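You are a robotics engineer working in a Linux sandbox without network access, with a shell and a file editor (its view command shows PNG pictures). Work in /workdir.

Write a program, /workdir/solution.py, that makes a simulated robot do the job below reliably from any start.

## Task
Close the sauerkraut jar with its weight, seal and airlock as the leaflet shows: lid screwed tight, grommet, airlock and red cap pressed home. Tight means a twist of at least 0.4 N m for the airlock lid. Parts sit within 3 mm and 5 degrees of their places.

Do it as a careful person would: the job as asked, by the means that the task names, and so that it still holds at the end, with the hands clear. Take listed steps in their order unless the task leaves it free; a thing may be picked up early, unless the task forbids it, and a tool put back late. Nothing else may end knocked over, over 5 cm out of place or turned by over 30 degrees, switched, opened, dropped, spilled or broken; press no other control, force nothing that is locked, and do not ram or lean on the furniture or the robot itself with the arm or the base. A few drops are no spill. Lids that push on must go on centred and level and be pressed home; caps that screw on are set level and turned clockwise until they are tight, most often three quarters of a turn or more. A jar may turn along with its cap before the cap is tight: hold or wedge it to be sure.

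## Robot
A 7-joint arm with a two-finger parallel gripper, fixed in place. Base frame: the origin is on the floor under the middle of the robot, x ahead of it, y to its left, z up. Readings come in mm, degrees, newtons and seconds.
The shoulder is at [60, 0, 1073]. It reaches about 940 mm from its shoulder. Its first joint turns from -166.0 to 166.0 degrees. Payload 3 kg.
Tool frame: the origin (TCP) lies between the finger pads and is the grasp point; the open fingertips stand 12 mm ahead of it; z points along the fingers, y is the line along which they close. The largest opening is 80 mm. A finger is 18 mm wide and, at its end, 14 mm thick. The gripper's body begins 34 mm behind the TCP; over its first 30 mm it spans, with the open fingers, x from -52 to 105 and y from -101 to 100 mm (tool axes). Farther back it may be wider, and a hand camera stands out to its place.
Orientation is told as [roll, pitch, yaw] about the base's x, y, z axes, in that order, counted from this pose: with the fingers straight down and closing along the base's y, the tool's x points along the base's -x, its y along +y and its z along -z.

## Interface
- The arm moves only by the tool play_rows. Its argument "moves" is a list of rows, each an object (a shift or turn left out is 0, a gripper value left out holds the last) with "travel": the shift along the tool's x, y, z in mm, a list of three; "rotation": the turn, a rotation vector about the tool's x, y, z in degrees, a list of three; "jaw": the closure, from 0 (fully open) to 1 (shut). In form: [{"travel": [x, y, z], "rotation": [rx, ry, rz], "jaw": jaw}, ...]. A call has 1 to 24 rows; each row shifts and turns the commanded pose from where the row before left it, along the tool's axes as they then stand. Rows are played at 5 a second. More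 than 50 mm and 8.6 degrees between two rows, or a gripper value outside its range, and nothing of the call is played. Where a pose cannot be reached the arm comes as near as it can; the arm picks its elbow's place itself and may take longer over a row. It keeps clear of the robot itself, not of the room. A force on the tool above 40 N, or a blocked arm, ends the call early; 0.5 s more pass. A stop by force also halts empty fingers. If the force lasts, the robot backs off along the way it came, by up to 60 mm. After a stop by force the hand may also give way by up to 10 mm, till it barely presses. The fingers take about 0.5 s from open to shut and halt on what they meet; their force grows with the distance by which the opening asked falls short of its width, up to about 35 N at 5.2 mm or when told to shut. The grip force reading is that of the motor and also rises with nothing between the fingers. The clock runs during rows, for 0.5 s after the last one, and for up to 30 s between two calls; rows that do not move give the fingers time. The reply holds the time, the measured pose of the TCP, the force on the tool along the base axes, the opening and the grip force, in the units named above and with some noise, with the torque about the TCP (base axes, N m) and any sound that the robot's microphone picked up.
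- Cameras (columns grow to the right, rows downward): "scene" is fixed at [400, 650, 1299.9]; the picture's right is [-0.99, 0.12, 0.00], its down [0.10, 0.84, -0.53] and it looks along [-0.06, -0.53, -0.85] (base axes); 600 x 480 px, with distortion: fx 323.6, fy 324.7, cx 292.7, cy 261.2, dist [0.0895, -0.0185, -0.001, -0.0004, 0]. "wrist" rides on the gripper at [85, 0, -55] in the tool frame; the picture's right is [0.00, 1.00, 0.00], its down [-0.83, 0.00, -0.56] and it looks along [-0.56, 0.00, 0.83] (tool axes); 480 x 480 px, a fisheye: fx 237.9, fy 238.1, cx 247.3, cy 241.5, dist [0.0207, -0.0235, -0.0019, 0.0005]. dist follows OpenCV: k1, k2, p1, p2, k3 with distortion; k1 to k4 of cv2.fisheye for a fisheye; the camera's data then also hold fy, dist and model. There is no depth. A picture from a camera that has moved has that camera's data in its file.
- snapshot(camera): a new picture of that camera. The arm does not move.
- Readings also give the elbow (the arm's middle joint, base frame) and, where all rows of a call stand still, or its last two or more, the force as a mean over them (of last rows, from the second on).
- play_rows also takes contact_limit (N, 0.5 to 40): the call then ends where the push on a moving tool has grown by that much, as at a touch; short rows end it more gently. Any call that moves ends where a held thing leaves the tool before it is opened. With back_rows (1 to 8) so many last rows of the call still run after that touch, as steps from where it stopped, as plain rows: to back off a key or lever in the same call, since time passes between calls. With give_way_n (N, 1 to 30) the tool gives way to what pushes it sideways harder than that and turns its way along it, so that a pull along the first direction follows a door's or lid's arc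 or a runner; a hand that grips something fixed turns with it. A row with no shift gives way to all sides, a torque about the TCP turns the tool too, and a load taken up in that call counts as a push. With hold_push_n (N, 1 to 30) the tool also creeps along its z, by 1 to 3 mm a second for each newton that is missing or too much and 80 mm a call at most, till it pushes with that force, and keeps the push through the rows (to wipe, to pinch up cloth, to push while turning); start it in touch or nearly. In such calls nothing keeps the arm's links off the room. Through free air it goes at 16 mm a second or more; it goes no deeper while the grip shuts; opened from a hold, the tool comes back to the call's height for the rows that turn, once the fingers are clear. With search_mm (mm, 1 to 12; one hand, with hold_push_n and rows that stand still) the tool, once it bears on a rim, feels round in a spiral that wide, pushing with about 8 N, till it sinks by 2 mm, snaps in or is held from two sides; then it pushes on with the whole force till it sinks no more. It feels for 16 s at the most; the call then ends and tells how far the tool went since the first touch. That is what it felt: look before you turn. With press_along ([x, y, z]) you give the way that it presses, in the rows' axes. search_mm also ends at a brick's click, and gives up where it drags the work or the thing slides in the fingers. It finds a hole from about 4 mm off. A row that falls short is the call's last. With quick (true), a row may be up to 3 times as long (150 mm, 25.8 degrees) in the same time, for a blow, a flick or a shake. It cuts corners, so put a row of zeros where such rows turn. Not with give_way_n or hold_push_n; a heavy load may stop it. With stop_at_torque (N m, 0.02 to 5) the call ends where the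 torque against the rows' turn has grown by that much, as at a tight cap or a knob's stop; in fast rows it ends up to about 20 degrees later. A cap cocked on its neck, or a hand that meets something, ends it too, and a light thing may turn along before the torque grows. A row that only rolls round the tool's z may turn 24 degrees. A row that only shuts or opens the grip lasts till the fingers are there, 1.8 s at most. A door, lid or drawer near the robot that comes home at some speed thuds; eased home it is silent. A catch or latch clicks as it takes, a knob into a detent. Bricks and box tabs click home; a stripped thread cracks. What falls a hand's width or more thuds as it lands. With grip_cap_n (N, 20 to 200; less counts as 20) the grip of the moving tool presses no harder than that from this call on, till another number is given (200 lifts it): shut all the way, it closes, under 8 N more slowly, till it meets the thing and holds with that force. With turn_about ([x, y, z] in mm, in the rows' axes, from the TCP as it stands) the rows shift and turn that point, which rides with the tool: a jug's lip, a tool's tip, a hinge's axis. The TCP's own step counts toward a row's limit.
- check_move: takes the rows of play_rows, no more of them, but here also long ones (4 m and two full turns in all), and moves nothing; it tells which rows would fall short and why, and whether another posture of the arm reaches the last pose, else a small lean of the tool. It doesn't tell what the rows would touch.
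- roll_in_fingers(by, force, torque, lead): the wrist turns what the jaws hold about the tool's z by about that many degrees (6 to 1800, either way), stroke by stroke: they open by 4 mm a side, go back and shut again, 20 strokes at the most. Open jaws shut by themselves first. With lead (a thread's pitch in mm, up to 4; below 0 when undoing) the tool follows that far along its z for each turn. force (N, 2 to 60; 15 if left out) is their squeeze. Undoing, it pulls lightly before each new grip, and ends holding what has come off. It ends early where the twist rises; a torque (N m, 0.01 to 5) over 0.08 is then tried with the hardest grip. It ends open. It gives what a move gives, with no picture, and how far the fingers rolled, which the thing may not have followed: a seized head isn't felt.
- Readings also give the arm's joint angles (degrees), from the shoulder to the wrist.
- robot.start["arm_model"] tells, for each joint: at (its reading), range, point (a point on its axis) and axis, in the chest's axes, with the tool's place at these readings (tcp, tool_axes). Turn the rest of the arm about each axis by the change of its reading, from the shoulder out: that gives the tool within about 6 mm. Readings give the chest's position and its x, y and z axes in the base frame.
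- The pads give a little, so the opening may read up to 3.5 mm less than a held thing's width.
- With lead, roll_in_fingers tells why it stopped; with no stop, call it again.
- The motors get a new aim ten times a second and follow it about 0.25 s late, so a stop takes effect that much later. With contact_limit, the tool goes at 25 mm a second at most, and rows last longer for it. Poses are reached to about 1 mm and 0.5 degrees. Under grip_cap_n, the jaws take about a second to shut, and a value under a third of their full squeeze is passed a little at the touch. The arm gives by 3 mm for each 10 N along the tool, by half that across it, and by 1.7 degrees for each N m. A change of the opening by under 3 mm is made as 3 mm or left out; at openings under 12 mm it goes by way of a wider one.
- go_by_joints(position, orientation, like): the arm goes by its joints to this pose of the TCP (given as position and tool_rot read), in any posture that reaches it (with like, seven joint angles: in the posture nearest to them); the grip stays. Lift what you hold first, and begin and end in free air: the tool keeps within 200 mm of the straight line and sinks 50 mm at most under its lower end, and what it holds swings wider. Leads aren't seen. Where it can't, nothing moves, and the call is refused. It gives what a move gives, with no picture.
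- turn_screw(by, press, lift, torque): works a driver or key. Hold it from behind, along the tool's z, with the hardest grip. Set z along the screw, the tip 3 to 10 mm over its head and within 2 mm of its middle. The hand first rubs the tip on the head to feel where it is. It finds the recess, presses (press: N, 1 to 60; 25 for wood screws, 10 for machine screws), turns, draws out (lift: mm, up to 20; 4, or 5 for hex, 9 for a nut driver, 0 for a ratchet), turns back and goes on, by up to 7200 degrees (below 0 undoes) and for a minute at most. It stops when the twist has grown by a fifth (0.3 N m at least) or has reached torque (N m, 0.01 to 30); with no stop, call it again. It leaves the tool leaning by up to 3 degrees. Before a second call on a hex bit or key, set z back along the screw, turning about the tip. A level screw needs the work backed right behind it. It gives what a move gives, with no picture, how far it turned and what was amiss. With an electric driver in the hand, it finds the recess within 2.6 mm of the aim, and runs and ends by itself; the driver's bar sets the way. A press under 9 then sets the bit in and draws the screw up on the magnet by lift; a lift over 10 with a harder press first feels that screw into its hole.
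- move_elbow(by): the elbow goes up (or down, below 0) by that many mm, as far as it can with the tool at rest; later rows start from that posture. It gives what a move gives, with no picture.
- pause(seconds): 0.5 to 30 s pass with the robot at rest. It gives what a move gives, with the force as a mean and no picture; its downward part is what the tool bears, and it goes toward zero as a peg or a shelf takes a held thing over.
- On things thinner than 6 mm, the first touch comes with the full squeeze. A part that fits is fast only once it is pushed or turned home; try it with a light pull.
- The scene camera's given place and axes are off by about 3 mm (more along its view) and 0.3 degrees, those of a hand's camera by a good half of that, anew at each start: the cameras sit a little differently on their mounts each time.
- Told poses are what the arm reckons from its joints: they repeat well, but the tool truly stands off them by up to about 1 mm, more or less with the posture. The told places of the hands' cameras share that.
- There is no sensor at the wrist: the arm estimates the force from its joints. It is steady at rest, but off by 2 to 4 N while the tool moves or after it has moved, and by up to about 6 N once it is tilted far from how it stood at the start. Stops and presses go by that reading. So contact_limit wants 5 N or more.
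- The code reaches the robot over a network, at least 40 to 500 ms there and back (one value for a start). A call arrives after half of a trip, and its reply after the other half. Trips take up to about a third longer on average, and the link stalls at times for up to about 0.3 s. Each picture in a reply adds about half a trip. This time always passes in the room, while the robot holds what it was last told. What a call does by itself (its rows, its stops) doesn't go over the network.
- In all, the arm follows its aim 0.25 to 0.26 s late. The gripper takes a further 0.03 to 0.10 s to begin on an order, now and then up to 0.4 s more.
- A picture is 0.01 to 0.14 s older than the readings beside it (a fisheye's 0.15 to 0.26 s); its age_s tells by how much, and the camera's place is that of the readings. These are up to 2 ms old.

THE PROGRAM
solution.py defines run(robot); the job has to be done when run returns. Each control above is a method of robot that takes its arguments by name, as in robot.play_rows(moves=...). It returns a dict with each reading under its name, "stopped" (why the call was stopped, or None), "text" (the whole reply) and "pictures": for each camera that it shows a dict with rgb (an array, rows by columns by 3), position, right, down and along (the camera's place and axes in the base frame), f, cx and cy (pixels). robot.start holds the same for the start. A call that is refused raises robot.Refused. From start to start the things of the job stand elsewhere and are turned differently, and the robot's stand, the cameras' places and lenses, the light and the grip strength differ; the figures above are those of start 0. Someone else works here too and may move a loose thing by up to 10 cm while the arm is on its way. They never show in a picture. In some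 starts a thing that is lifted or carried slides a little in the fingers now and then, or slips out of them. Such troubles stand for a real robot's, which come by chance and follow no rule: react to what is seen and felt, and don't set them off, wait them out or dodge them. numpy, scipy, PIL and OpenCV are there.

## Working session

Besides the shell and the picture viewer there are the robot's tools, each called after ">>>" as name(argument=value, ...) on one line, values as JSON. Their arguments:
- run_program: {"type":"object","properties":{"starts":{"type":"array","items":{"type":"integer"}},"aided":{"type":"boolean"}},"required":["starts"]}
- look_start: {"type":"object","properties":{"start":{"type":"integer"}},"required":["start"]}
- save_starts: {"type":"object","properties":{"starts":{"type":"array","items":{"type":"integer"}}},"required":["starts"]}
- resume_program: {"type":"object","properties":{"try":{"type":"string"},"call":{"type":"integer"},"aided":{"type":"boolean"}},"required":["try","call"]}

Start 0 reads:
clock: 0.0
position: [276.9, 466.5, 1053.8]
tool_rot: [-0.1, 0.1, 0.0]
ft_force: [0.0, 0.0, 0.0]
torque: [0.0, 0.0, 0.0]
opening: 79.9
finger_force: 0.1
joint angles: [63.5, -4.5, 1.6, 126.5, 0.2, 58.1, 65.0]
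elbow: [84.0, 52.0, 1394.0]
chest position: [0.0, 0.1, 1073.2]
chest axes: [[1.0, -0.0002, 0.0], [0.0002, 1.0, 0.0], [0.0, 0.0, 1.0]]
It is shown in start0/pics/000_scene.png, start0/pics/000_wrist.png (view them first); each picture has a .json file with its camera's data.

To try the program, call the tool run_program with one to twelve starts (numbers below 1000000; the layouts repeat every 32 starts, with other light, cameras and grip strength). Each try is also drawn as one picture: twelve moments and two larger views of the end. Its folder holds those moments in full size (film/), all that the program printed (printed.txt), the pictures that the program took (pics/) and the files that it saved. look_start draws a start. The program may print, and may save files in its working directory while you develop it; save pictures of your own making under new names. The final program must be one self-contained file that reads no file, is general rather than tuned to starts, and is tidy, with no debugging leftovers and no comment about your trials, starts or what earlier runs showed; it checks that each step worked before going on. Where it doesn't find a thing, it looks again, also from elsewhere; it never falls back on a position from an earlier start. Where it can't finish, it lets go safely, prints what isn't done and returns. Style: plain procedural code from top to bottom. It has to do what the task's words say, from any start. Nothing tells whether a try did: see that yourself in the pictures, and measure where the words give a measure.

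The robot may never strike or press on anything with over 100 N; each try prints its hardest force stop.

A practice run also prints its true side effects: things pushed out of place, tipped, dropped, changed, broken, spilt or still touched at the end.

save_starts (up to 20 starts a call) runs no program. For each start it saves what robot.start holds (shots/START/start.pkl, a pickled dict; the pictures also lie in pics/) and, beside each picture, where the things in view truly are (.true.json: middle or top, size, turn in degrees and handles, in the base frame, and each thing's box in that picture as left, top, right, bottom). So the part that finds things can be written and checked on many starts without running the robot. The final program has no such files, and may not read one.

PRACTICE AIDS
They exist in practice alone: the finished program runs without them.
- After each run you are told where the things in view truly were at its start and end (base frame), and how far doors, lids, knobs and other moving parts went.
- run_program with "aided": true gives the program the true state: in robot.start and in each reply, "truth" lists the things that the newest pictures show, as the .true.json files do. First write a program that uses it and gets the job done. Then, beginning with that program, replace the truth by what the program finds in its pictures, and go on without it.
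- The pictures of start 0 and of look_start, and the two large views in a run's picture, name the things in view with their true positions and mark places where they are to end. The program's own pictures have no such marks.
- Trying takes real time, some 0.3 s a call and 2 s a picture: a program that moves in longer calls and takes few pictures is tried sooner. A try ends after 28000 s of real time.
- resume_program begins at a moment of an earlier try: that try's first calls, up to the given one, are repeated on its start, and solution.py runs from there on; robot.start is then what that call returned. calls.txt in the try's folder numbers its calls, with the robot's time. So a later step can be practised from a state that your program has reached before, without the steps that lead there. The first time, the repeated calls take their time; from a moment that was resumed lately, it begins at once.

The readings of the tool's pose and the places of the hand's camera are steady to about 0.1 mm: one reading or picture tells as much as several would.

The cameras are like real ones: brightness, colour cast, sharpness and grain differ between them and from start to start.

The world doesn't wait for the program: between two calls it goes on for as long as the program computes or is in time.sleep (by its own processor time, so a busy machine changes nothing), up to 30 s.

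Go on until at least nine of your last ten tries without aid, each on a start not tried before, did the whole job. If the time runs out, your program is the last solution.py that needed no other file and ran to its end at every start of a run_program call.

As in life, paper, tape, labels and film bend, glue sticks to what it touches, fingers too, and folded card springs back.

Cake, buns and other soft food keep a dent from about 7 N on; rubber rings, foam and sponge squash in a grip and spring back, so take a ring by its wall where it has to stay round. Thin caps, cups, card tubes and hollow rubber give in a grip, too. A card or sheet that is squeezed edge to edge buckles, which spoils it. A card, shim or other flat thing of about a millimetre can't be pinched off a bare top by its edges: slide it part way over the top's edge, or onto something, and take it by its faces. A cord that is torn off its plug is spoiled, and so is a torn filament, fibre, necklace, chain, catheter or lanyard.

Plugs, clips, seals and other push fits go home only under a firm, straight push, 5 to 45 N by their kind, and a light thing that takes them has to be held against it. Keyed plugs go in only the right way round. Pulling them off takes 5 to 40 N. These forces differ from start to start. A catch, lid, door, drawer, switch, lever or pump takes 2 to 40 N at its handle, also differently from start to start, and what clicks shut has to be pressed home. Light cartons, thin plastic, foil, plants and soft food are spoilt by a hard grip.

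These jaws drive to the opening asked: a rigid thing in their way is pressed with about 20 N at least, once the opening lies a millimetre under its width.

```bash
cd /workdir; ls -laR . | head -50; cat start0/pics/*.json; nproc; python3 -c "import cv2, numpy, scipy; print(cv2.__version__, numpy.__version__, scipy.__version__)"
```

```text
.:
total 16
drwxr-xr-x  4 agent agent 4096 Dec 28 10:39 .
drwxr-xr-x 22 root  root  4096 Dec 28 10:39 ..
drwxr-xr-x  2 agent agent 4096 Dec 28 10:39 pics
drwxr-xr-x  3 agent agent 4096 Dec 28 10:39 start0

./pics:
total 8
drwxr-xr-x 2 agent agent 4096 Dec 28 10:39 .
drwxr-xr-x 4 agent agent 4096 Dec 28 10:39 ..

./start0:
total 12
drwxr-xr-x 3 agent agent 4096 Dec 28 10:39 .
drwxr-xr-x 4 agent agent 4096 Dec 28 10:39 ..
drwxr-xr-x 2 agent agent 4096 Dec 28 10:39 pics

./start0/pics:
total 752
drwxr-xr-x 2 agent agent   4096 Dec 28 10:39 .
drwxr-xr-x 3 agent agent   4096 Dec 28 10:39 ..
-rw-r--r-- 1 agent agent    275 Jan  1  1970 000_scene.json
-rw-r--r-- 1 agent agent 418893 Jan  1  1970 000_scene.png
-rw-r--r-- 1 agent agent    272 Jan  1  1970 000_wrist.json
-rw-r--r-- 1 agent agent 331395 Jan  1  1970 000_wrist.png
{"position": [400.0, 650.0, 1299.9], "right": [-0.9931, 0.1176, 0.0], "down": [0.0995, 0.8404, -0.5328], "along": [-0.0627, -0.5291, -0.8463], "f": 323.6, "cx": 292.7, "cy": 261.2, "fy": 324.7, "dist": [0.0895, -0.0185, -0.001, -0.0004, 0], "model": "radial", "age_s": 0.045}{"position": [191.0, 466.8, 1109.8], "right": [0.0014, 1.0, -0.0001], "down": [0.8276, -0.0011, 0.5612], "along": [0.5612, -0.0008, -0.8276], "f": 237.9, "cx": 247.3, "cy": 241.5, "fy": 238.1, "dist": [0.0207, -0.0235, -0.0019, 0.0005], "model": "fisheye", "age_s": 0.199}2
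4.12.0 2.3.5 1.16.1
```

View /workdir/start0/pics/000_scene.png

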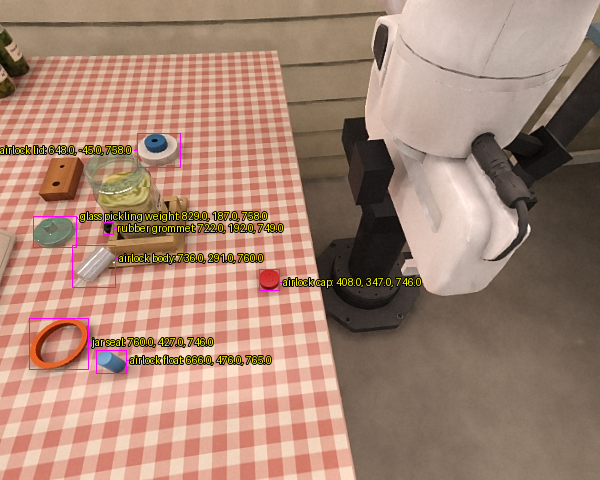

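View /workdir/start0/pics/000_wrist.png

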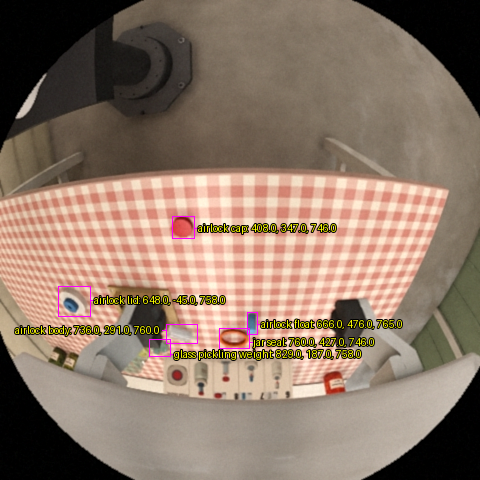

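>>> save_starts(starts=[0,1,2,3,4,5,6,7,8,9,10,11,12,13,14,15,16,17,18,19])

```text
shots/0: start.pkl, pics/000_scene.true.json, pics/000_wrist.true.json
shots/1: start.pkl, pics/000_scene.true.json, pics/000_wrist.true.json
shots/2: start.pkl, pics/000_scene.true.json, pics/000_wrist.true.json
shots/3: start.pkl, pics/000_scene.true.json, pics/000_wrist.true.json
shots/4: start.pkl, pics/000_scene.true.json, pics/000_wrist.true.json
shots/5: start.pkl, pics/000_scene.true.json, pics/000_wrist.true.json
shots/6: start.pkl, pics/000_scene.true.json, pics/000_wrist.true.json
shots/7: start.pkl, pics/000_scene.true.json, pics/000_wrist.true.json
shots/8: start.pkl, pics/000_scene.true.json, pics/000_wrist.true.json
shots/9: start.pkl, pics/000_scene.true.json, pics/000_wrist.true.json
shots/10: start.pkl, pics/000_scene.true.json, pics/000_wrist.true.json
shots/11: start.pkl, pics/000_scene.true.json, pics/000_wrist.true.json
shots/12: start.pkl, pics/000_scene.true.json, pics/000_wrist.true.json
shots/13: start.pkl, pics/000_scene.true.json, pics/000_wrist.true.json
shots/14: start.pkl, pics/000_scene.true.json, pics/000_wrist.true.json
shots/15: start.pkl, pics/000_scene.true.json, pics/000_wrist.true.json
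shots/16: start.pkl, pics/000_scene.true.json, pics/000_wrist.true.json
shots/17: start.pkl, pics/000_scene.true.json, pics/000_wrist.true.json
shots/18: start.pkl, pics/000_scene.true.json, pics/000_wrist.true.json
shots/19: start.pkl, pics/000_scene.true.json, pics/000_wrist.true.json
```

>>> look_start(start=1)

```text
clock: 0.0
position: [358.5, -192.6, 1123.6]
tool_rot: [-0.1, 0.0, 0.0]
ft_force: [0.0, 0.0, 0.0]
torque: [0.0, 0.0, 0.0]
opening: 79.9
finger_force: 0.0
joint angles: [-28.4, -36.8, -3.7, 145.5, -2.4, 71.3, -30.7]
elbow: [-51.1, 54.0, 1374.9]
chest position: [0.2, -0.1, 1072.9]
chest axes: [[1.0, 0.0, 0.0], [0.0, 1.0, 0.0], [0.0, 0.0, 1.0]]
pictures: runs/002_start1/pics/000_scene.png, runs/002_start1/pics/000_wrist.png
```

```bash
cd /workdir; cat shots/0/pics/000_scene.true.json; echo; cat shots/0/pics/000_wrist.true.json; echo; python3 -c "
import pickle
d=pickle.load(open('shots/0/start.pkl','rb'))
for k,v in d.items():
    if k=='pictures':
        for c,p in v.items(): print(c,{a:(b if a!='rgb' else b.shape) for a,b in p.items()})
    else: print(k,v)
"; ls -R shots/0 runs
```

```text
{"time_s": 0.0, "things": [{"name": "glass pickling weight", "centre": [829.0, 187.0, 758.0], "size": [70.0, 70.0, 36.0], "yaw": -85.0, "tilt": 0, "foot_top_z": [740.0, 776.0], "box": [33, 216, 76, 247]}, {"name": "jar seal", "centre": [760.0, 427.0, 746.0], "size": [83.0, 83.0, 13.0], "yaw": -129.0, "tilt": 0, "foot_top_z": [740.0, 753.0], "box": [29, 318, 88, 369]}, {"name": "airlock float", "centre": [666.0, 476.0, 765.0], "size": [22.0, 22.0, 50.0], "yaw": 8.0, "tilt": 0, "foot_top_z": [740.0, 790.0], "box": [96, 350, 126, 373]}, {"name": "airlock lid", "centre": [648.0, -45.0, 758.0], "size": [93.0, 93.0, 37.0], "yaw": -5.0, "tilt": 0, "foot_top_z": [740.0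, 777.0], "box": [137, 133, 180, 167]}, {"name": "rubber grommet", "centre": [722.0, 192.0, 749.0], "size": [24.0, 23.0, 19.0], "yaw": -58.0, "tilt": 0, "foot_top_z": [740.0, 759.0], "box": [103, 222, 113, 234]}, {"name": "airlock body", "centre": [736.0, 291.0, 760.0], "size": [34.0, 34.0, 84.0], "yaw": 50.0, "tilt": 81, "foot_top_z": [736.0, 783.0], "box": [72, 245, 115, 287]}, {"name": "airlock cap", "centre": [408.0, 347.0, 746.0], "size": [40.0, 40.0, 13.0], "yaw": -100.0, "tilt": 0, "foot_top_z": [740.0, 753.0], "box": [259, 269, 279, 290]}]}
{"time_s": 0.0, "things": [{"name": "glass pickling weight", "centre": [829.0, 187.0, 758.0], "size": [70.0, 70.0, 36.0], "yaw": -85.0, "tilt": 0, "foot_top_z": [740.0, 776.0], "box": [149, 339, 170, 356]}, {"name": "jar seal", "centre": [760.0, 427.0, 746.0], "size": [83.0, 83.0, 13.0], "yaw": -129.0, "tilt": 0, "foot_top_z": [740.0, 753.0], "box": [219, 328, 249, 348]}, {"name": "airlock float", "centre": [666.0, 476.0, 765.0], "size": [22.0, 22.0, 50.0], "yaw": 8.0, "tilt": 0, "foot_top_z": [740.0, 790.0], "box": [247, 312, 257, 334]}, {"name": "airlock lid", "centre": [648.0, -45.0, 758.0], "size": [93.0, 93.0, 37.0], "yaw": -5.0, "tilt": 0, "foot_top_z": [740.0, 777.0], "box": [58, 286, 90, 316]}, {"name": "rubber grommet", "centre": [722.0, 192.0, 749.0], "size": [24.0, 23.0, 19.0], "yaw": -58.0, "tilt": 0, "foot_top_z": [740.0, 759.0]}, {"name": "airlock body", "centre": [736.0, 291.0, 760.0], "size": [34.0, 34.0, 84.0], "yaw": 50.0, "tilt": 81, "foot_top_z": [736.0, 783.0], "box": [166, 324, 197, 343]}, {"name": "airlock cap", "centre": [408.0, 347.0, 746.0], "size": [40.0, 40.0, 13.0], "yaw": -100.0, "tilt": 0, "foot_top_z": [740.0, 753.0], "box": [172, 216, 194, 238]}]}
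stopped None
text clock: 0.0
position: [276.9, 466.5, 1053.8]
tool_rot: [-0.1, 0.1, 0.0]
ft_force: [0.0, 0.0, 0.0]
torque: [0.0, 0.0, 0.0]
opening: 79.9
finger_force: 0.1
joint angles: [63.5, -4.5, 1.6, 126.5, 0.2, 58.1, 65.0]
elbow: [84.0, 52.0, 1394.0]
chest position: [0.0, 0.1, 1073.2]
chest axes: [[1.0, -0.0002, 0.0], [0.0002, 1.0, 0.0], [0.0, 0.0, 1.0]]
clock 0.0
position [276.9, 466.5, 1053.8]
tool_rot [-0.1, 0.1, 0.0]
ft_force [0.0, 0.0, 0.0]
torque [0.0, 0.0, 0.0]
opening 79.9
finger_force 0.1
joint angles [63.5, -4.5, 1.6, 126.5, 0.2, 58.1, 65.0]
elbow [84.0, 52.0, 1394.0]
chest position [0.0, 0.1, 1073.2]
chest axes [[1.0, -0.0002, 0.0], [0.0002, 1.0, 0.0], [0.0, 0.0, 1.0]]
scene {'position': array([ 400. ,  650. , 1299.9]), 'right': array([-0.9931,  0.1176,  0.    ]), 'down': array([ 0.0995,  0.8404, -0.5328]), 'along': array([-0.0627, -0.5291, -0.8463]), 'f': 323.6, 'cx': 292.7, 'cy': 261.2, 'fy': 324.7, 'dist': array([ 0.0895, -0.0185, -0.001 , -0.0004,  0.    ]), 'model': 'radial', 'age_s': 0.045, 'rgb': (480, 600, 3)}
wrist {'position': array([ 191. ,  466.8, 1109.8]), 'right': array([ 1.4e-03,  1.0e+00, -1.0e-04]), 'down': array([ 0.8276, -0.0011,  0.5612]), 'along': array([ 5.612e-01, -8.000e-04, -8.276e-01]), 'f': 237.9, 'cx': 247.3, 'cy': 241.5, 'fy': 238.1, 'dist': array([ 0.0207, -0.0235, -0.0019,  0.0005]), 'model': 'fisheye', 'age_s': 0.199, 'rgb': (480, 480, 3)}
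arm_model {'at': [63.49, -4.49, 1.56, 126.5, 0.18, 58.07, 64.96], 'range': [[-164.0, 164.0], [-99.0, 99.0], [-164.0, 164.0], [6.0, 174.0], [-164.0, 164.0], [-33.0, 179.0], [-209.0, 119.0]], 'point': [[60.0, 0.0, 0.0], [60.0, 0.0, 0.0], [49.0, -22.1, 315.0], [83.6, 52.4, 321.5], [239.7, 387.2, 187.9], [239.7, 387.2, 187.9], [276.9, 466.8, 80.7]], 'axis': [[0.0, 0.0, 1.0], [-0.8949, 0.4463, 0.0], [-0.0349, -0.0701, 0.9969], [-0.9066, 0.4219, -0.0021], [0.3588, 0.7683, -0.5301], [-0.9059, 0.4234, 0.0005], [-0.0011, -0.0011, -1.0]], 'slides': [False, False, False, False, False, False, False], 'tcp': [276.8, 466.7, -19.3], 'tool_axes': [[-1.0, 0.0002, 0.0011], [0.0001, 1.0, -0.0011], [-0.0011, -0.0011, -1.0]]}
runs:
002_start1

runs/002_start1:
pics

runs/002_start1/pics:
000_scene.json
000_scene.png
000_wrist.json
000_wrist.png

shots/0:
pics
start.pkl

shots/0/pics:
000_scene.json
000_scene.png
000_scene.true.json
000_wrist.json
000_wrist.png
000_wrist.true.json
```

View /workdir/runs/002_start1/pics/000_scene.png

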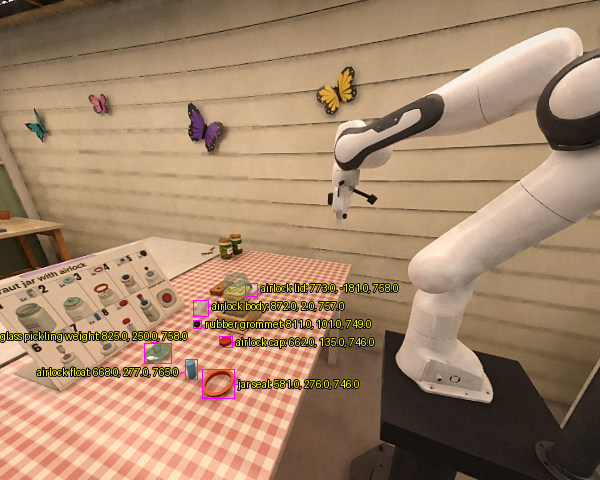

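View /workdir/runs/002_start1/pics/000_wrist.png

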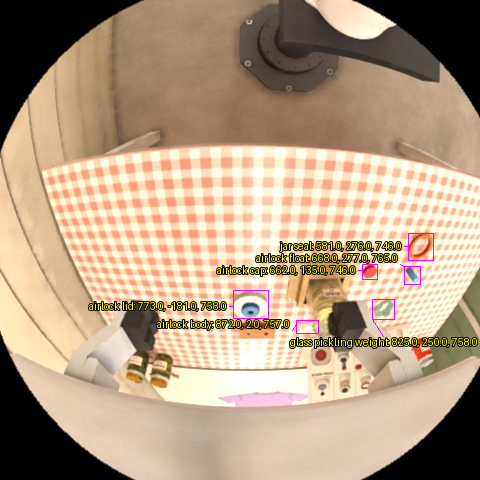

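>>> save_starts(starts=[20,21,22,23,24,25,26,27,28,29,30,31,32,33,34,35,36,37,38,39])

```text
shots/20: start.pkl, pics/000_scene.true.json, pics/000_wrist.true.json
shots/21: start.pkl, pics/000_scene.true.json, pics/000_wrist.true.json
shots/22: start.pkl, pics/000_scene.true.json, pics/000_wrist.true.json
shots/23: start.pkl, pics/000_scene.true.json, pics/000_wrist.true.json
shots/24: start.pkl, pics/000_scene.true.json, pics/000_wrist.true.json
shots/25: start.pkl, pics/000_scene.true.json, pics/000_wrist.true.json
shots/26: start.pkl, pics/000_scene.true.json, pics/000_wrist.true.json
shots/27: start.pkl, pics/000_scene.true.json, pics/000_wrist.true.json
shots/28: start.pkl, pics/000_scene.true.json, pics/000_wrist.true.json
shots/29: start.pkl, pics/000_scene.true.json, pics/000_wrist.true.json
shots/30: start.pkl, pics/000_scene.true.json, pics/000_wrist.true.json
shots/31: start.pkl, pics/000_scene.true.json, pics/000_wrist.true.json
shots/32: start.pkl, pics/000_scene.true.json, pics/000_wrist.true.json
shots/33: start.pkl, pics/000_scene.true.json, pics/000_wrist.true.json
shots/34: start.pkl, pics/000_scene.true.json, pics/000_wrist.true.json
shots/35: start.pkl, pics/000_scene.true.json, pics/000_wrist.true.json
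shots/36: start.pkl, pics/000_scene.true.json, pics/000_wrist.true.json
shots/37: start.pkl, pics/000_scene.true.json, pics/000_wrist.true.json
shots/38: start.pkl, pics/000_scene.true.json, pics/000_wrist.true.json
shots/39: start.pkl, pics/000_scene.true.json, pics/000_wrist.true.json
```

```bash
cd /workdir; mkdir -p tmp; cat > mont.py <<'E'
import sys,cv2,numpy as np
def mont(ims,cols,out,labels=None):
    h=max(i.shape[0] for i in ims); w=max(i.shape[1] for i in ims)
    rows=(len(ims)+cols-1)//cols
    M=np.zeros((rows*h,cols*w,3),np.uint8)
    for k,i in enumerate(ims):
        r,c=divmod(k,cols); M[r*h:r*h+i.shape[0],c*w:c*w+i.shape[1]]=i if i.ndim==3 else i[...,None]
        if labels: cv2.putText(M,str(labels[k]),(c*w+3,r*h+16),0,0.5,(0,255,255),1)
    cv2.imwrite(out,M)
if __name__=='__main__':
    mont([cv2.imread(f) for f in sys.argv[3:]],int(sys.argv[2]),sys.argv[1],[f.split('/')[-1][:-4] for f in sys.argv[3:]])
E
python3 - <<'E'
from mont import *
import pickle,json
for b in range(2):
    mont([cv2.imread(f'shots/{s}/pics/000_scene.png') for s in range(b*9,b*9+9)],3,f'tmp/sc{b}.png',list(range(b*9,b*9+9)))
for s in range(20):
    d=pickle.load(open(f'shots/{s}/start.pkl','rb'))
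    print(s,d['position'],d['tool_rot'],d['chest position'],d['pictures']['scene']['position'],d['pictures']['scene']['f'],d['pictures']['wrist']['f'],d['pictures']['wrist']['model'],d['pictures']['wrist']['rgb'].shape)
    T={}
    for c in('scene','wrist'):
        for t in json.load(open(f'shots/{s}/pics/000_{c}.true.json'))['things']: T[t['name']]=t
    for n in sorted(T): t=T[n]; print('    ',n,t['centre'],t['size'],t['yaw'],t['tilt'],t['foot_top_z'])
E
```

```text
0 [276.9, 466.5, 1053.8] [-0.1, 0.1, 0.0] [0.0, 0.1, 1073.2] [ 400.   650.  1299.9] 323.6 237.9 fisheye (480, 480, 3)
     airlock body [736.0, 291.0, 760.0] [34.0, 34.0, 84.0] 50.0 81 [736.0, 783.0]
     airlock cap [408.0, 347.0, 746.0] [40.0, 40.0, 13.0] -100.0 0 [740.0, 753.0]
     airlock float [666.0, 476.0, 765.0] [22.0, 22.0, 50.0] 8.0 0 [740.0, 790.0]
     airlock lid [648.0, -45.0, 758.0] [93.0, 93.0, 37.0] -5.0 0 [740.0, 777.0]
     glass pickling weight [829.0, 187.0, 758.0] [70.0, 70.0, 36.0] -85.0 0 [740.0, 776.0]
     jar seal [760.0, 427.0, 746.0] [83.0, 83.0, 13.0] -129.0 0 [740.0, 753.0]
     rubber grommet [722.0, 192.0, 749.0] [24.0, 23.0, 19.0] -58.0 0 [740.0, 759.0]
1 [358.5, -192.6, 1123.6] [-0.1, 0.0, 0.0] [0.2, -0.1, 1072.9] [ 220.   650.  1299.9] 236.5 237.9 fisheye (480, 480, 3)
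     airlock body [872.0, 2.0, 757.0] [34.0, 34.0, 84.0] -74.0 90 [740.0, 774.0]
     airlock cap [662.0, 135.0, 746.0] [40.0, 40.0, 13.0] -172.0 0 [740.0, 753.0]
     airlock float [668.0, 277.0, 765.0] [22.0, 22.0, 50.0] -47.0 0 [740.0, 790.0]
     airlock lid [773.0, -181.0, 758.0] [93.0, 93.0, 37.0] -28.0 0 [740.0, 777.0]
     glass pickling weight [825.0, 250.0, 758.0] [70.0, 70.0, 36.0] 95.0 0 [740.0, 776.0]
     jar seal [581.0, 276.0, 746.0] [83.0, 83.0, 13.0] -163.0 0 [740.0, 753.0]
     rubber grommet [811.0, 101.0, 749.0] [24.0, 23.0, 19.0] -80.0 0 [740.0, 759.0]
2 [236.9, 411.9, 1092.2] [0.1, 0.0, 0.0] [0.1, 0.1, 1073.0] [ 400.   500.  1459.9] 201.4 237.9 fisheye (480, 480, 3)
     airlock body [653.0, 304.0, 757.0] [34.0, 34.0, 84.0] 114.0 90 [740.0, 774.0]
     airlock cap [291.0, 630.0, 746.0] [40.0, 40.0, 13.0] 75.0 0 [740.0, 753.0]
     airlock float [390.0, 312.0, 765.0] [22.0, 22.0, 50.0] 95.0 0 [740.0, 790.0]
     airlock lid [868.0, 325.0, 758.0] [93.0, 93.0, 37.0] -138.0 0 [740.0, 777.0]
     glass pickling weight [234.0, 489.0, 758.0] [70.0, 70.0, 36.0] -85.0 0 [740.0, 776.0]
     jar seal [651.0, 554.0, 746.0] [83.0, 83.0, 13.0] -59.0 0 [740.0, 753.0]
     rubber grommet [601.0, 581.0, 750.0] [24.0, 23.0, 19.0] -46.0 57 [732.0, 768.0]
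     sauerkraut jar [491.0, 421.0, 832.0] [88.0, 88.0, 168.0] -45.0 0 [748.0, 916.0]
3 [488.2, 7.6, 1087.3] [0.0, 0.1, 0.1] [0.0, 0.1, 1073.0] [  50.  -500.  1299.9] 272.8 237.9 fisheye (480, 480, 3)
     airlock body [801.0, 21.0, 757.0] [34.0, 34.0, 84.0] 55.0 90 [740.0, 774.0]
     airlock cap [491.0, 277.0, 746.0] [40.0, 40.0, 13.0] -122.0 0 [740.0, 753.0]
     airlock float [826.0, 107.0, 765.0] [22.0, 22.0, 50.0] -133.0 0 [740.0, 790.0]
     airlock lid [644.0, -5.0, 758.0] [93.0, 93.0, 37.0] -128.0 0 [740.0, 777.0]
     glass pickling weight [711.0, 412.0, 758.0] [70.0, 70.0, 36.0] -155.0 0 [740.0, 776.0]
     jar seal [479.0, 425.0, 746.0] [83.0, 83.0, 13.0] -128.0 0 [740.0, 753.0]
     rubber grommet [813.0, -104.0, 749.0] [24.0, 23.0, 19.0] -8.0 0 [740.0, 759.0]
     sauerkraut jar [695.0, 150.0, 832.0] [88.0, 88.0, 168.0] -90.0 0 [748.0, 916.0]
4 [342.5, 170.2, 1124.5] [0.0, 0.0, 0.0] [0.1, 0.2, 1073.0] [ 400.2 -649.6 1459.5] 297.4 237.9 fisheye (480, 480, 3)
     airlock body [696.0, -389.0, 757.0] [34.0, 34.0, 84.0] 164.0 90 [740.0, 774.0]
     airlock cap [719.0, -105.0, 746.0] [40.0, 40.0, 13.0] -48.0 0 [740.0, 753.0]
     airlock float [821.0, 143.0, 765.0] [22.0, 22.0, 50.0] -149.0 0 [740.0, 790.0]
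     airlock lid [546.0, -247.0, 758.0] [93.0, 93.0, 37.0] 34.0 0 [740.0, 777.0]
     glass pickling weight [791.0, 273.0, 758.0] [70.0, 70.0, 36.0] 126.0 0 [740.0, 776.0]
     jar seal [576.0, 377.0, 746.0] [83.0, 83.0, 13.0] -45.0 0 [740.0, 753.0]
     rubber grommet [708.0, 67.0, 749.0] [24.0, 23.0, 19.0] 125.0 0 [740.0, 759.0]
     sauerkraut jar [595.0, 0.0, 832.0] [88.0, 88.0, 168.0] -90.0 0 [748.0, 916.0]
5 [429.2, -107.2, 1101.0] [0.0, 0.1, 0.0] [0.1, -0.1, 1073.1] [  50.   650.  1459.9] 296.7 237.9 fisheye (480, 480, 3)
     airlock body [607.0, 15.0, 757.0] [34.0, 34.0, 84.0] -94.0 90 [740.0, 774.0]
     airlock cap [529.0, 434.0, 746.0] [40.0, 40.0, 13.0] 148.0 0 [740.0, 753.0]
     airlock float [597.0, 386.0, 765.0] [22.0, 22.0, 50.0] 174.0 0 [740.0, 790.0]
     airlock lid [754.0, 179.0, 758.0] [93.0, 93.0, 37.0] -176.0 0 [740.0, 777.0]
     glass pickling weight [406.0, 250.0, 758.0] [70.0, 70.0, 36.0] -58.0 0 [740.0, 776.0]
     jar seal [750.0, 475.0, 746.0] [83.0, 83.0, 13.0] -165.0 0 [740.0, 753.0]
     rubber grommet [798.0, 292.0, 749.0] [24.0, 23.0, 19.0] -97.0 0 [740.0, 759.0]
6 [401.7, -26.4, 1041.3] [0.0, 0.0, -0.1] [0.2, -0.1, 1073.1] [  50.  -500.  1299.9] 230.7 237.9 fisheye (480, 480, 3)
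     airlock body [800.0, -203.0, 757.0] [34.0, 34.0, 84.0] -74.0 90 [740.0, 774.0]
     airlock cap [560.0, 347.0, 746.0] [40.0, 40.0, 13.0] -127.0 0 [740.0, 753.0]
     airlock float [648.0, 318.0, 765.0] [22.0, 22.0, 50.0] 125.0 0 [740.0, 790.0]
     airlock lid [638.0, -138.0, 758.0] [93.0, 93.0, 37.0] -121.0 0 [740.0, 777.0]
     glass pickling weight [740.0, 369.0, 758.0] [70.0, 70.0, 36.0] 132.0 0 [740.0, 776.0]
     jar seal [786.0, 208.0, 746.0] [83.0, 83.0, 13.0] 143.0 0 [740.0, 753.0]
     rubber grommet [612.0, 26.0, 757.0] [24.0, 23.0, 19.0] 90.0 0 [748.0, 767.0]
     sauerkraut jar [595.0, 100.0, 832.0] [88.0, 88.0, 168.0] -90.0 0 [748.0, 916.0]
7 [375.0, 325.6, 1126.1] [0.0, 0.0, 0.0] [0.0, -0.1, 1073.1] [ 400.   650.  1299.9] 284.2 237.9 fisheye (480, 480, 3)
     airlock body [746.0, 223.0, 757.0] [34.0, 34.0, 84.0] -94.0 90 [740.0, 774.0]
     airlock cap [617.0, 361.0, 746.0] [40.0, 40.0, 13.0] -1.0 0 [740.0, 753.0]
     airlock float [556.0, 469.0, 765.0] [22.0, 22.0, 50.0] 106.0 0 [740.0, 790.0]
     airlock lid [602.0, -20.0, 758.0] [93.0, 93.0, 37.0] -36.0 0 [740.0, 777.0]
     glass pickling weight [488.0, 362.0, 758.0] [70.0, 70.0, 36.0] -52.0 0 [740.0, 776.0]
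     jar seal [725.0, 331.0, 746.0] [83.0, 83.0, 13.0] -151.0 0 [740.0, 753.0]
     rubber grommet [840.0, 68.0, 749.0] [24.0, 23.0, 19.0] -86.0 0 [740.0, 759.0]
     sauerkraut jar [595.0, 200.0, 832.0] [88.0, 88.0, 168.0] -90.0 0 [748.0, 916.0]
8 [370.9, 312.9, 1127.3] [0.0, 0.0, 0.0] [0.0, 0.0, 1073.1] [  50.   500.  1299.9] 288.9 237.9 fisheye (480, 480, 3)
     airlock body [814.0, 63.0, 757.0] [34.0, 34.0, 84.0] 119.0 90 [735.0, 779.0]
     airlock cap [374.0, 155.0, 746.0] [40.0, 40.0, 13.0] -128.0 0 [740.0, 753.0]
     airlock float [586.0, 205.0, 765.0] [22.0, 22.0, 50.0] 25.0 0 [740.0, 790.0]
     airlock lid [599.0, -197.0, 758.0] [93.0, 93.0, 37.0] 94.0 0 [740.0, 777.0]
     glass pickling weight [486.0, 68.0, 758.0] [70.0, 70.0, 36.0] -17.0 0 [740.0, 776.0]
     jar seal [708.0, 213.0, 746.0] [83.0, 83.0, 13.0] 110.0 0 [740.0, 753.0]
     rubber grommet [861.0, -145.0, 749.0] [24.0, 23.0, 19.0] 27.0 0 [740.0, 759.0]
9 [363.9, -171.0, 1121.5] [0.0, 0.0, -0.1] [-0.0, -0.0, 1072.9] [ 400.   500.  1459.9] 226.1 237.9 fisheye (480, 480, 3)
     airlock body [723.0, -235.0, 757.0] [34.0, 34.0, 84.0] 34.0 90 [740.0, 774.0]
     airlock cap [448.0, 323.0, 746.0] [40.0, 40.0, 13.0] 40.0 0 [740.0, 753.0]
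     airlock float [759.0, 42.0, 765.0] [22.0, 22.0, 50.0] 7.0 0 [740.0, 790.0]
     airlock lid [596.0, -163.0, 758.0] [93.0, 93.0, 37.0] -128.0 0 [740.0, 777.0]
     glass pickling weight [637.0, 148.0, 758.0] [70.0, 70.0, 36.0] 85.0 0 [740.0, 776.0]
     jar seal [749.0, 251.0, 746.0] [83.0, 83.0, 13.0] -46.0 0 [740.0, 753.0]
     rubber grommet [780.0, -129.0, 749.0] [24.0, 23.0, 19.0] -19.0 0 [740.0, 759.0]
10 [-102.2, 505.5, 1146.9] [0.0, 0.0, 0.0] [0.1, -0.0, 1072.8] [ 400.   650.  1459.9] 201.4 237.9 fisheye (480, 480, 3)
     airlock body [738.0, 359.0, 757.0] [34.0, 34.0, 84.0] 43.0 90 [740.0, 774.0]
     airlock cap [246.0, 429.0, 746.0] [40.0, 40.0, 13.0] -92.0 0 [740.0, 753.0]
     airlock float [301.0, 581.0, 765.0] [22.0, 22.0, 50.0] 37.0 0 [740.0, 790.0]
     airlock lid [580.0, 246.0, 758.0] [93.0, 93.0, 37.0] -65.0 0 [740.0, 777.0]
     glass pickling weight [178.0, 749.0, 758.0] [70.0, 70.0, 36.0] 0.0 0 [740.0, 776.0]
     jar seal [369.0, 685.0, 746.0] [83.0, 83.0, 13.0] -50.0 0 [740.0, 753.0]
11 [108.0, 361.7, 1136.4] [0.1, 0.1, 0.0] [-0.1, 0.0, 1072.8] [  50.  500. 1460.] 250.0 237.9 fisheye (480, 480, 3)
     airlock body [654.0, 157.0, 757.0] [34.0, 34.0, 84.0] 41.0 90 [740.0, 774.0]
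     airlock cap [564.0, 448.0, 746.0] [40.0, 40.0, 13.0] -150.0 0 [740.0, 753.0]
     airlock float [631.0, 510.0, 765.0] [22.0, 22.0, 50.0] -11.0 0 [740.0, 790.0]
     airlock lid [632.0, 36.0, 758.0] [93.0, 93.0, 37.0] 179.0 0 [740.0, 777.0]
     glass pickling weight [471.0, 450.0, 758.0] [70.0, 70.0, 36.0] 31.0 0 [740.0, 776.0]
     jar seal [737.0, 443.0, 746.0] [83.0, 83.0, 13.0] 40.0 0 [740.0, 753.0]
     rubber grommet [819.0, 49.0, 749.0] [24.0, 23.0, 19.0] 68.0 0 [740.0, 759.0]
12 [417.5, -182.6, 1103.1] [0.0, 0.0, -0.1] [-0.1, 0.0, 1073.0] [  50.   500.  1299.9] 263.1 237.9 fisheye (480, 480, 3)
     airlock body [672.0, 249.0, 757.0] [34.0, 34.0, 84.0] 153.0 90 [740.0, 774.0]
     airlock cap [783.0, 86.0, 746.0] [40.0, 40.0, 13.0] 80.0 0 [740.0, 753.0]
     airlock float [716.0, 108.0, 765.0] [22.0, 22.0, 50.0] 86.0 0 [740.0, 790.0]
     airlock lid [651.0, -135.0, 758.0] [93.0, 93.0, 37.0] 143.0 0 [740.0, 777.0]
     glass pickling weight [596.0, 369.0, 758.0] [70.0, 70.0, 36.0] -170.0 0 [740.0, 776.0]
     jar seal [791.0, 367.0, 746.0] [83.0, 83.0, 13.0] -167.0 0 [740.0, 753.0]
     rubber grommet [810.0, 195.0, 749.0] [24.0, 23.0, 19.0] -168.0 0 [740.0, 759.0]
     sauerkraut jar [595.0, 50.0, 832.0] [88.0, 88.0, 168.0] -90.0 0 [748.0, 916.0]
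13 [479.9, 16.6, 1081.7] [0.0, 0.0, 0.0] [0.0, -0.1, 1072.9] [ 400.   650.  1459.9] 238.7 237.9 fisheye (480, 480, 3)
     airlock body [698.0, -221.0, 757.0] [34.0, 34.0, 84.0] -26.0 90 [740.0, 774.0]
     airlock cap [684.0, 283.0, 746.0] [40.0, 40.0, 13.0] -114.0 0 [740.0, 753.0]
     airlock float [390.0, 134.0, 765.0] [22.0, 22.0, 50.0] 67.0 0 [740.0, 790.0]
     airlock lid [665.0, -94.0, 758.0] [93.0, 93.0, 37.0] 83.0 0 [740.0, 777.0]
     glass pickling weight [592.0, 241.0, 758.0] [70.0, 70.0, 36.0] 88.0 0 [740.0, 776.0]
     jar seal [768.0, 60.0, 746.0] [83.0, 83.0, 13.0] 131.0 0 [740.0, 753.0]
     rubber grommet [768.0, 191.0, 749.0] [24.0, 23.0, 19.0] -164.0 0 [740.0, 759.0]
     sauerkraut jar [595.0, 50.0, 832.0] [88.0, 88.0, 168.0] -90.0 0 [748.0, 916.0]
14 [-43.3, 450.3, 1068.9] [0.0, 0.1, 0.0] [-0.0, 0.1, 1072.9] [ 400.   500.  1459.9] 230.6 237.9 fisheye (480, 480, 3)
     airlock body [500.0, 652.0, 757.0] [34.0, 34.0, 84.0] -166.0 90 [740.0, 774.0]
     airlock cap [171.0, 797.0, 746.0] [40.0, 40.0, 13.0] -91.0 0 [740.0, 753.0]
     airlock float [243.0, 770.0, 765.0] [22.0, 22.0, 50.0] -74.0 0 [740.0, 790.0]
     airlock lid [362.0, 796.0, 758.0] [93.0, 93.0, 37.0] 176.0 0 [740.0, 777.0]
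     glass pickling weight [8.0, 681.0, 758.0] [70.0, 70.0, 36.0] -169.0 0 [740.0, 776.0]
     jar seal [143.0, 551.0, 746.0] [83.0, 83.0, 13.0] -59.0 0 [740.0, 753.0]
     rubber grommet [237.0, 631.0, 749.0] [24.0, 23.0, 19.0] -41.0 0 [740.0, 759.0]
15 [322.1, 404.7, 1143.1] [0.0, 0.0, 0.0] [0.1, 0.1, 1073.2] [ 400.   650.  1459.9] 291.0 237.9 fisheye (480, 480, 3)
     airlock body [725.0, 175.0, 757.0] [34.0, 34.0, 84.0] -77.0 90 [740.0, 774.0]
     airlock cap [619.0, 353.0, 746.0] [40.0, 40.0, 13.0] 4.0 0 [740.0, 753.0]
     airlock float [422.0, 466.0, 765.0] [22.0, 22.0, 50.0] 166.0 0 [740.0, 790.0]
     airlock lid [527.0, -13.0, 758.0] [93.0, 93.0, 37.0] 98.0 0 [740.0, 777.0]
     glass pickling weight [700.0, 337.0, 758.0] [70.0, 70.0, 36.0] 92.0 0 [740.0, 776.0]
     jar seal [402.0, 236.0, 746.0] [83.0, 83.0, 13.0] 73.0 0 [740.0, 753.0]
     rubber grommet [633.0, 242.0, 749.0] [24.0, 23.0, 19.0] 113.0 0 [740.0, 759.0]
16 [416.6, -59.9, 1057.0] [0.0, 0.0, 0.0] [0.2, 0.1, 1073.1] [  50.   500.  1459.9] 299.2 237.9 fisheye (480, 480, 3)
     airlock body [790.0, 56.0, 757.0] [34.0, 34.0, 84.0] -152.0 90 [740.0, 774.0]
     airlock cap [587.0, 346.0, 746.0] [40.0, 40.0, 13.0] -95.0 0 [740.0, 753.0]
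     airlock float [829.0, 308.0, 765.0] [22.0, 22.0, 50.0] 165.0 0 [740.0, 790.0]
     airlock lid [591.0, -74.0, 758.0] [93.0, 93.0, 37.0] -105.0 0 [740.0, 777.0]
     glass pickling weight [746.0, 169.0, 758.0] [70.0, 70.0, 36.0] -142.0 0 [740.0, 776.0]
     jar seal [732.0, 295.0, 746.0] [83.0, 83.0, 13.0] 164.0 0 [740.0, 753.0]
     rubber grommet [864.0, -23.0, 749.0] [24.0, 23.0, 19.0] 175.0 0 [740.0, 759.0]
     sauerkraut jar [595.0, 100.0, 832.0] [88.0, 88.0, 168.0] -90.0 0 [748.0, 916.0]
17 [358.7, -116.0, 1141.2] [0.0, 0.0, 0.0] [0.1, 0.0, 1073.0] [ 400.  -500.  1459.9] 296.2 237.9 fisheye (480, 480, 3)
     airlock body [683.0, 50.0, 757.0] [34.0, 34.0, 84.0] 93.0 90 [740.0, 774.0]
     airlock cap [526.0, 265.0, 746.0] [40.0, 40.0, 13.0] 164.0 0 [740.0, 753.0]
     airlock float [744.0, 222.0, 765.0] [22.0, 22.0, 50.0] 72.0 0 [740.0, 790.0]
     airlock lid [550.0, -82.0, 758.0] [93.0, 93.0, 37.0] -69.0 0 [740.0, 777.0]
     glass pickling weight [439.0, 172.0, 758.0] [70.0, 70.0, 36.0] -64.0 0 [740.0, 776.0]
     jar seal [805.0, 74.0, 746.0] [83.0, 83.0, 13.0] -26.0 0 [740.0, 753.0]
     rubber grommet [835.0, -172.0, 749.0] [24.0, 23.0, 19.0] 87.0 0 [740.0, 759.0]
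18 [444.6, 217.8, 1060.2] [0.0, -0.1, 0.0] [0.0, -0.1, 1073.0] [  50.  500. 1300.] 267.4 237.9 fisheye (480, 480, 3)
     airlock body [689.0, -230.0, 757.0] [34.0, 34.0, 84.0] -138.0 90 [740.0, 774.0]
     airlock cap [799.0, 205.0, 746.0] [40.0, 40.0, 13.0] 90.0 0 [740.0, 753.0]
     airlock float [570.0, 226.0, 765.0] [22.0, 22.0, 50.0] -22.0 0 [740.0, 790.0]
     airlock lid [816.0, 30.0, 758.0] [93.0, 93.0, 37.0] 171.0 0 [740.0, 777.0]
     glass pickling weight [441.0, 93.0, 758.0] [70.0, 70.0, 36.0] 73.0 0 [740.0, 776.0]
     jar seal [762.0, 302.0, 746.0] [83.0, 83.0, 13.0] 95.0 0 [740.0, 753.0]
     rubber grommet [770.0, 172.0, 749.0] [24.0, 23.0, 19.0] -23.0 0 [740.0, 759.0]
     sauerkraut jar [645.0, 0.0, 832.0] [88.0, 88.0, 168.0] -90.0 0 [748.0, 916.0]
19 [330.5, 451.6, 1083.8] [0.0, 0.0, 0.0] [0.1, 0.1, 1073.0] [ 400.   650.  1299.9] 305.9 237.9 fisheye (480, 480, 3)
     airlock body [732.0, 159.0, 757.0] [34.0, 34.0, 84.0] -23.0 90 [740.0, 774.0]
     airlock cap [653.0, 302.0, 746.0] [40.0, 40.0, 13.0] -121.0 0 [740.0, 753.0]
     airlock float [769.0, 256.0, 765.0] [22.0, 22.0, 50.0] 38.0 0 [740.0, 790.0]
     airlock lid [533.0, -171.0, 758.0] [93.0, 93.0, 37.0] 26.0 0 [740.0, 777.0]
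     glass pickling weight [559.0, 218.0, 758.0] [70.0, 70.0, 36.0] 52.0 0 [740.0, 776.0]
     jar seal [764.0, 55.0, 746.0] [83.0, 83.0, 13.0] -17.0 0 [740.0, 753.0]
     rubber grommet [801.0, 93.0, 750.0] [24.0, 23.0, 19.0] 78.0 13 [738.0, 763.0]
```

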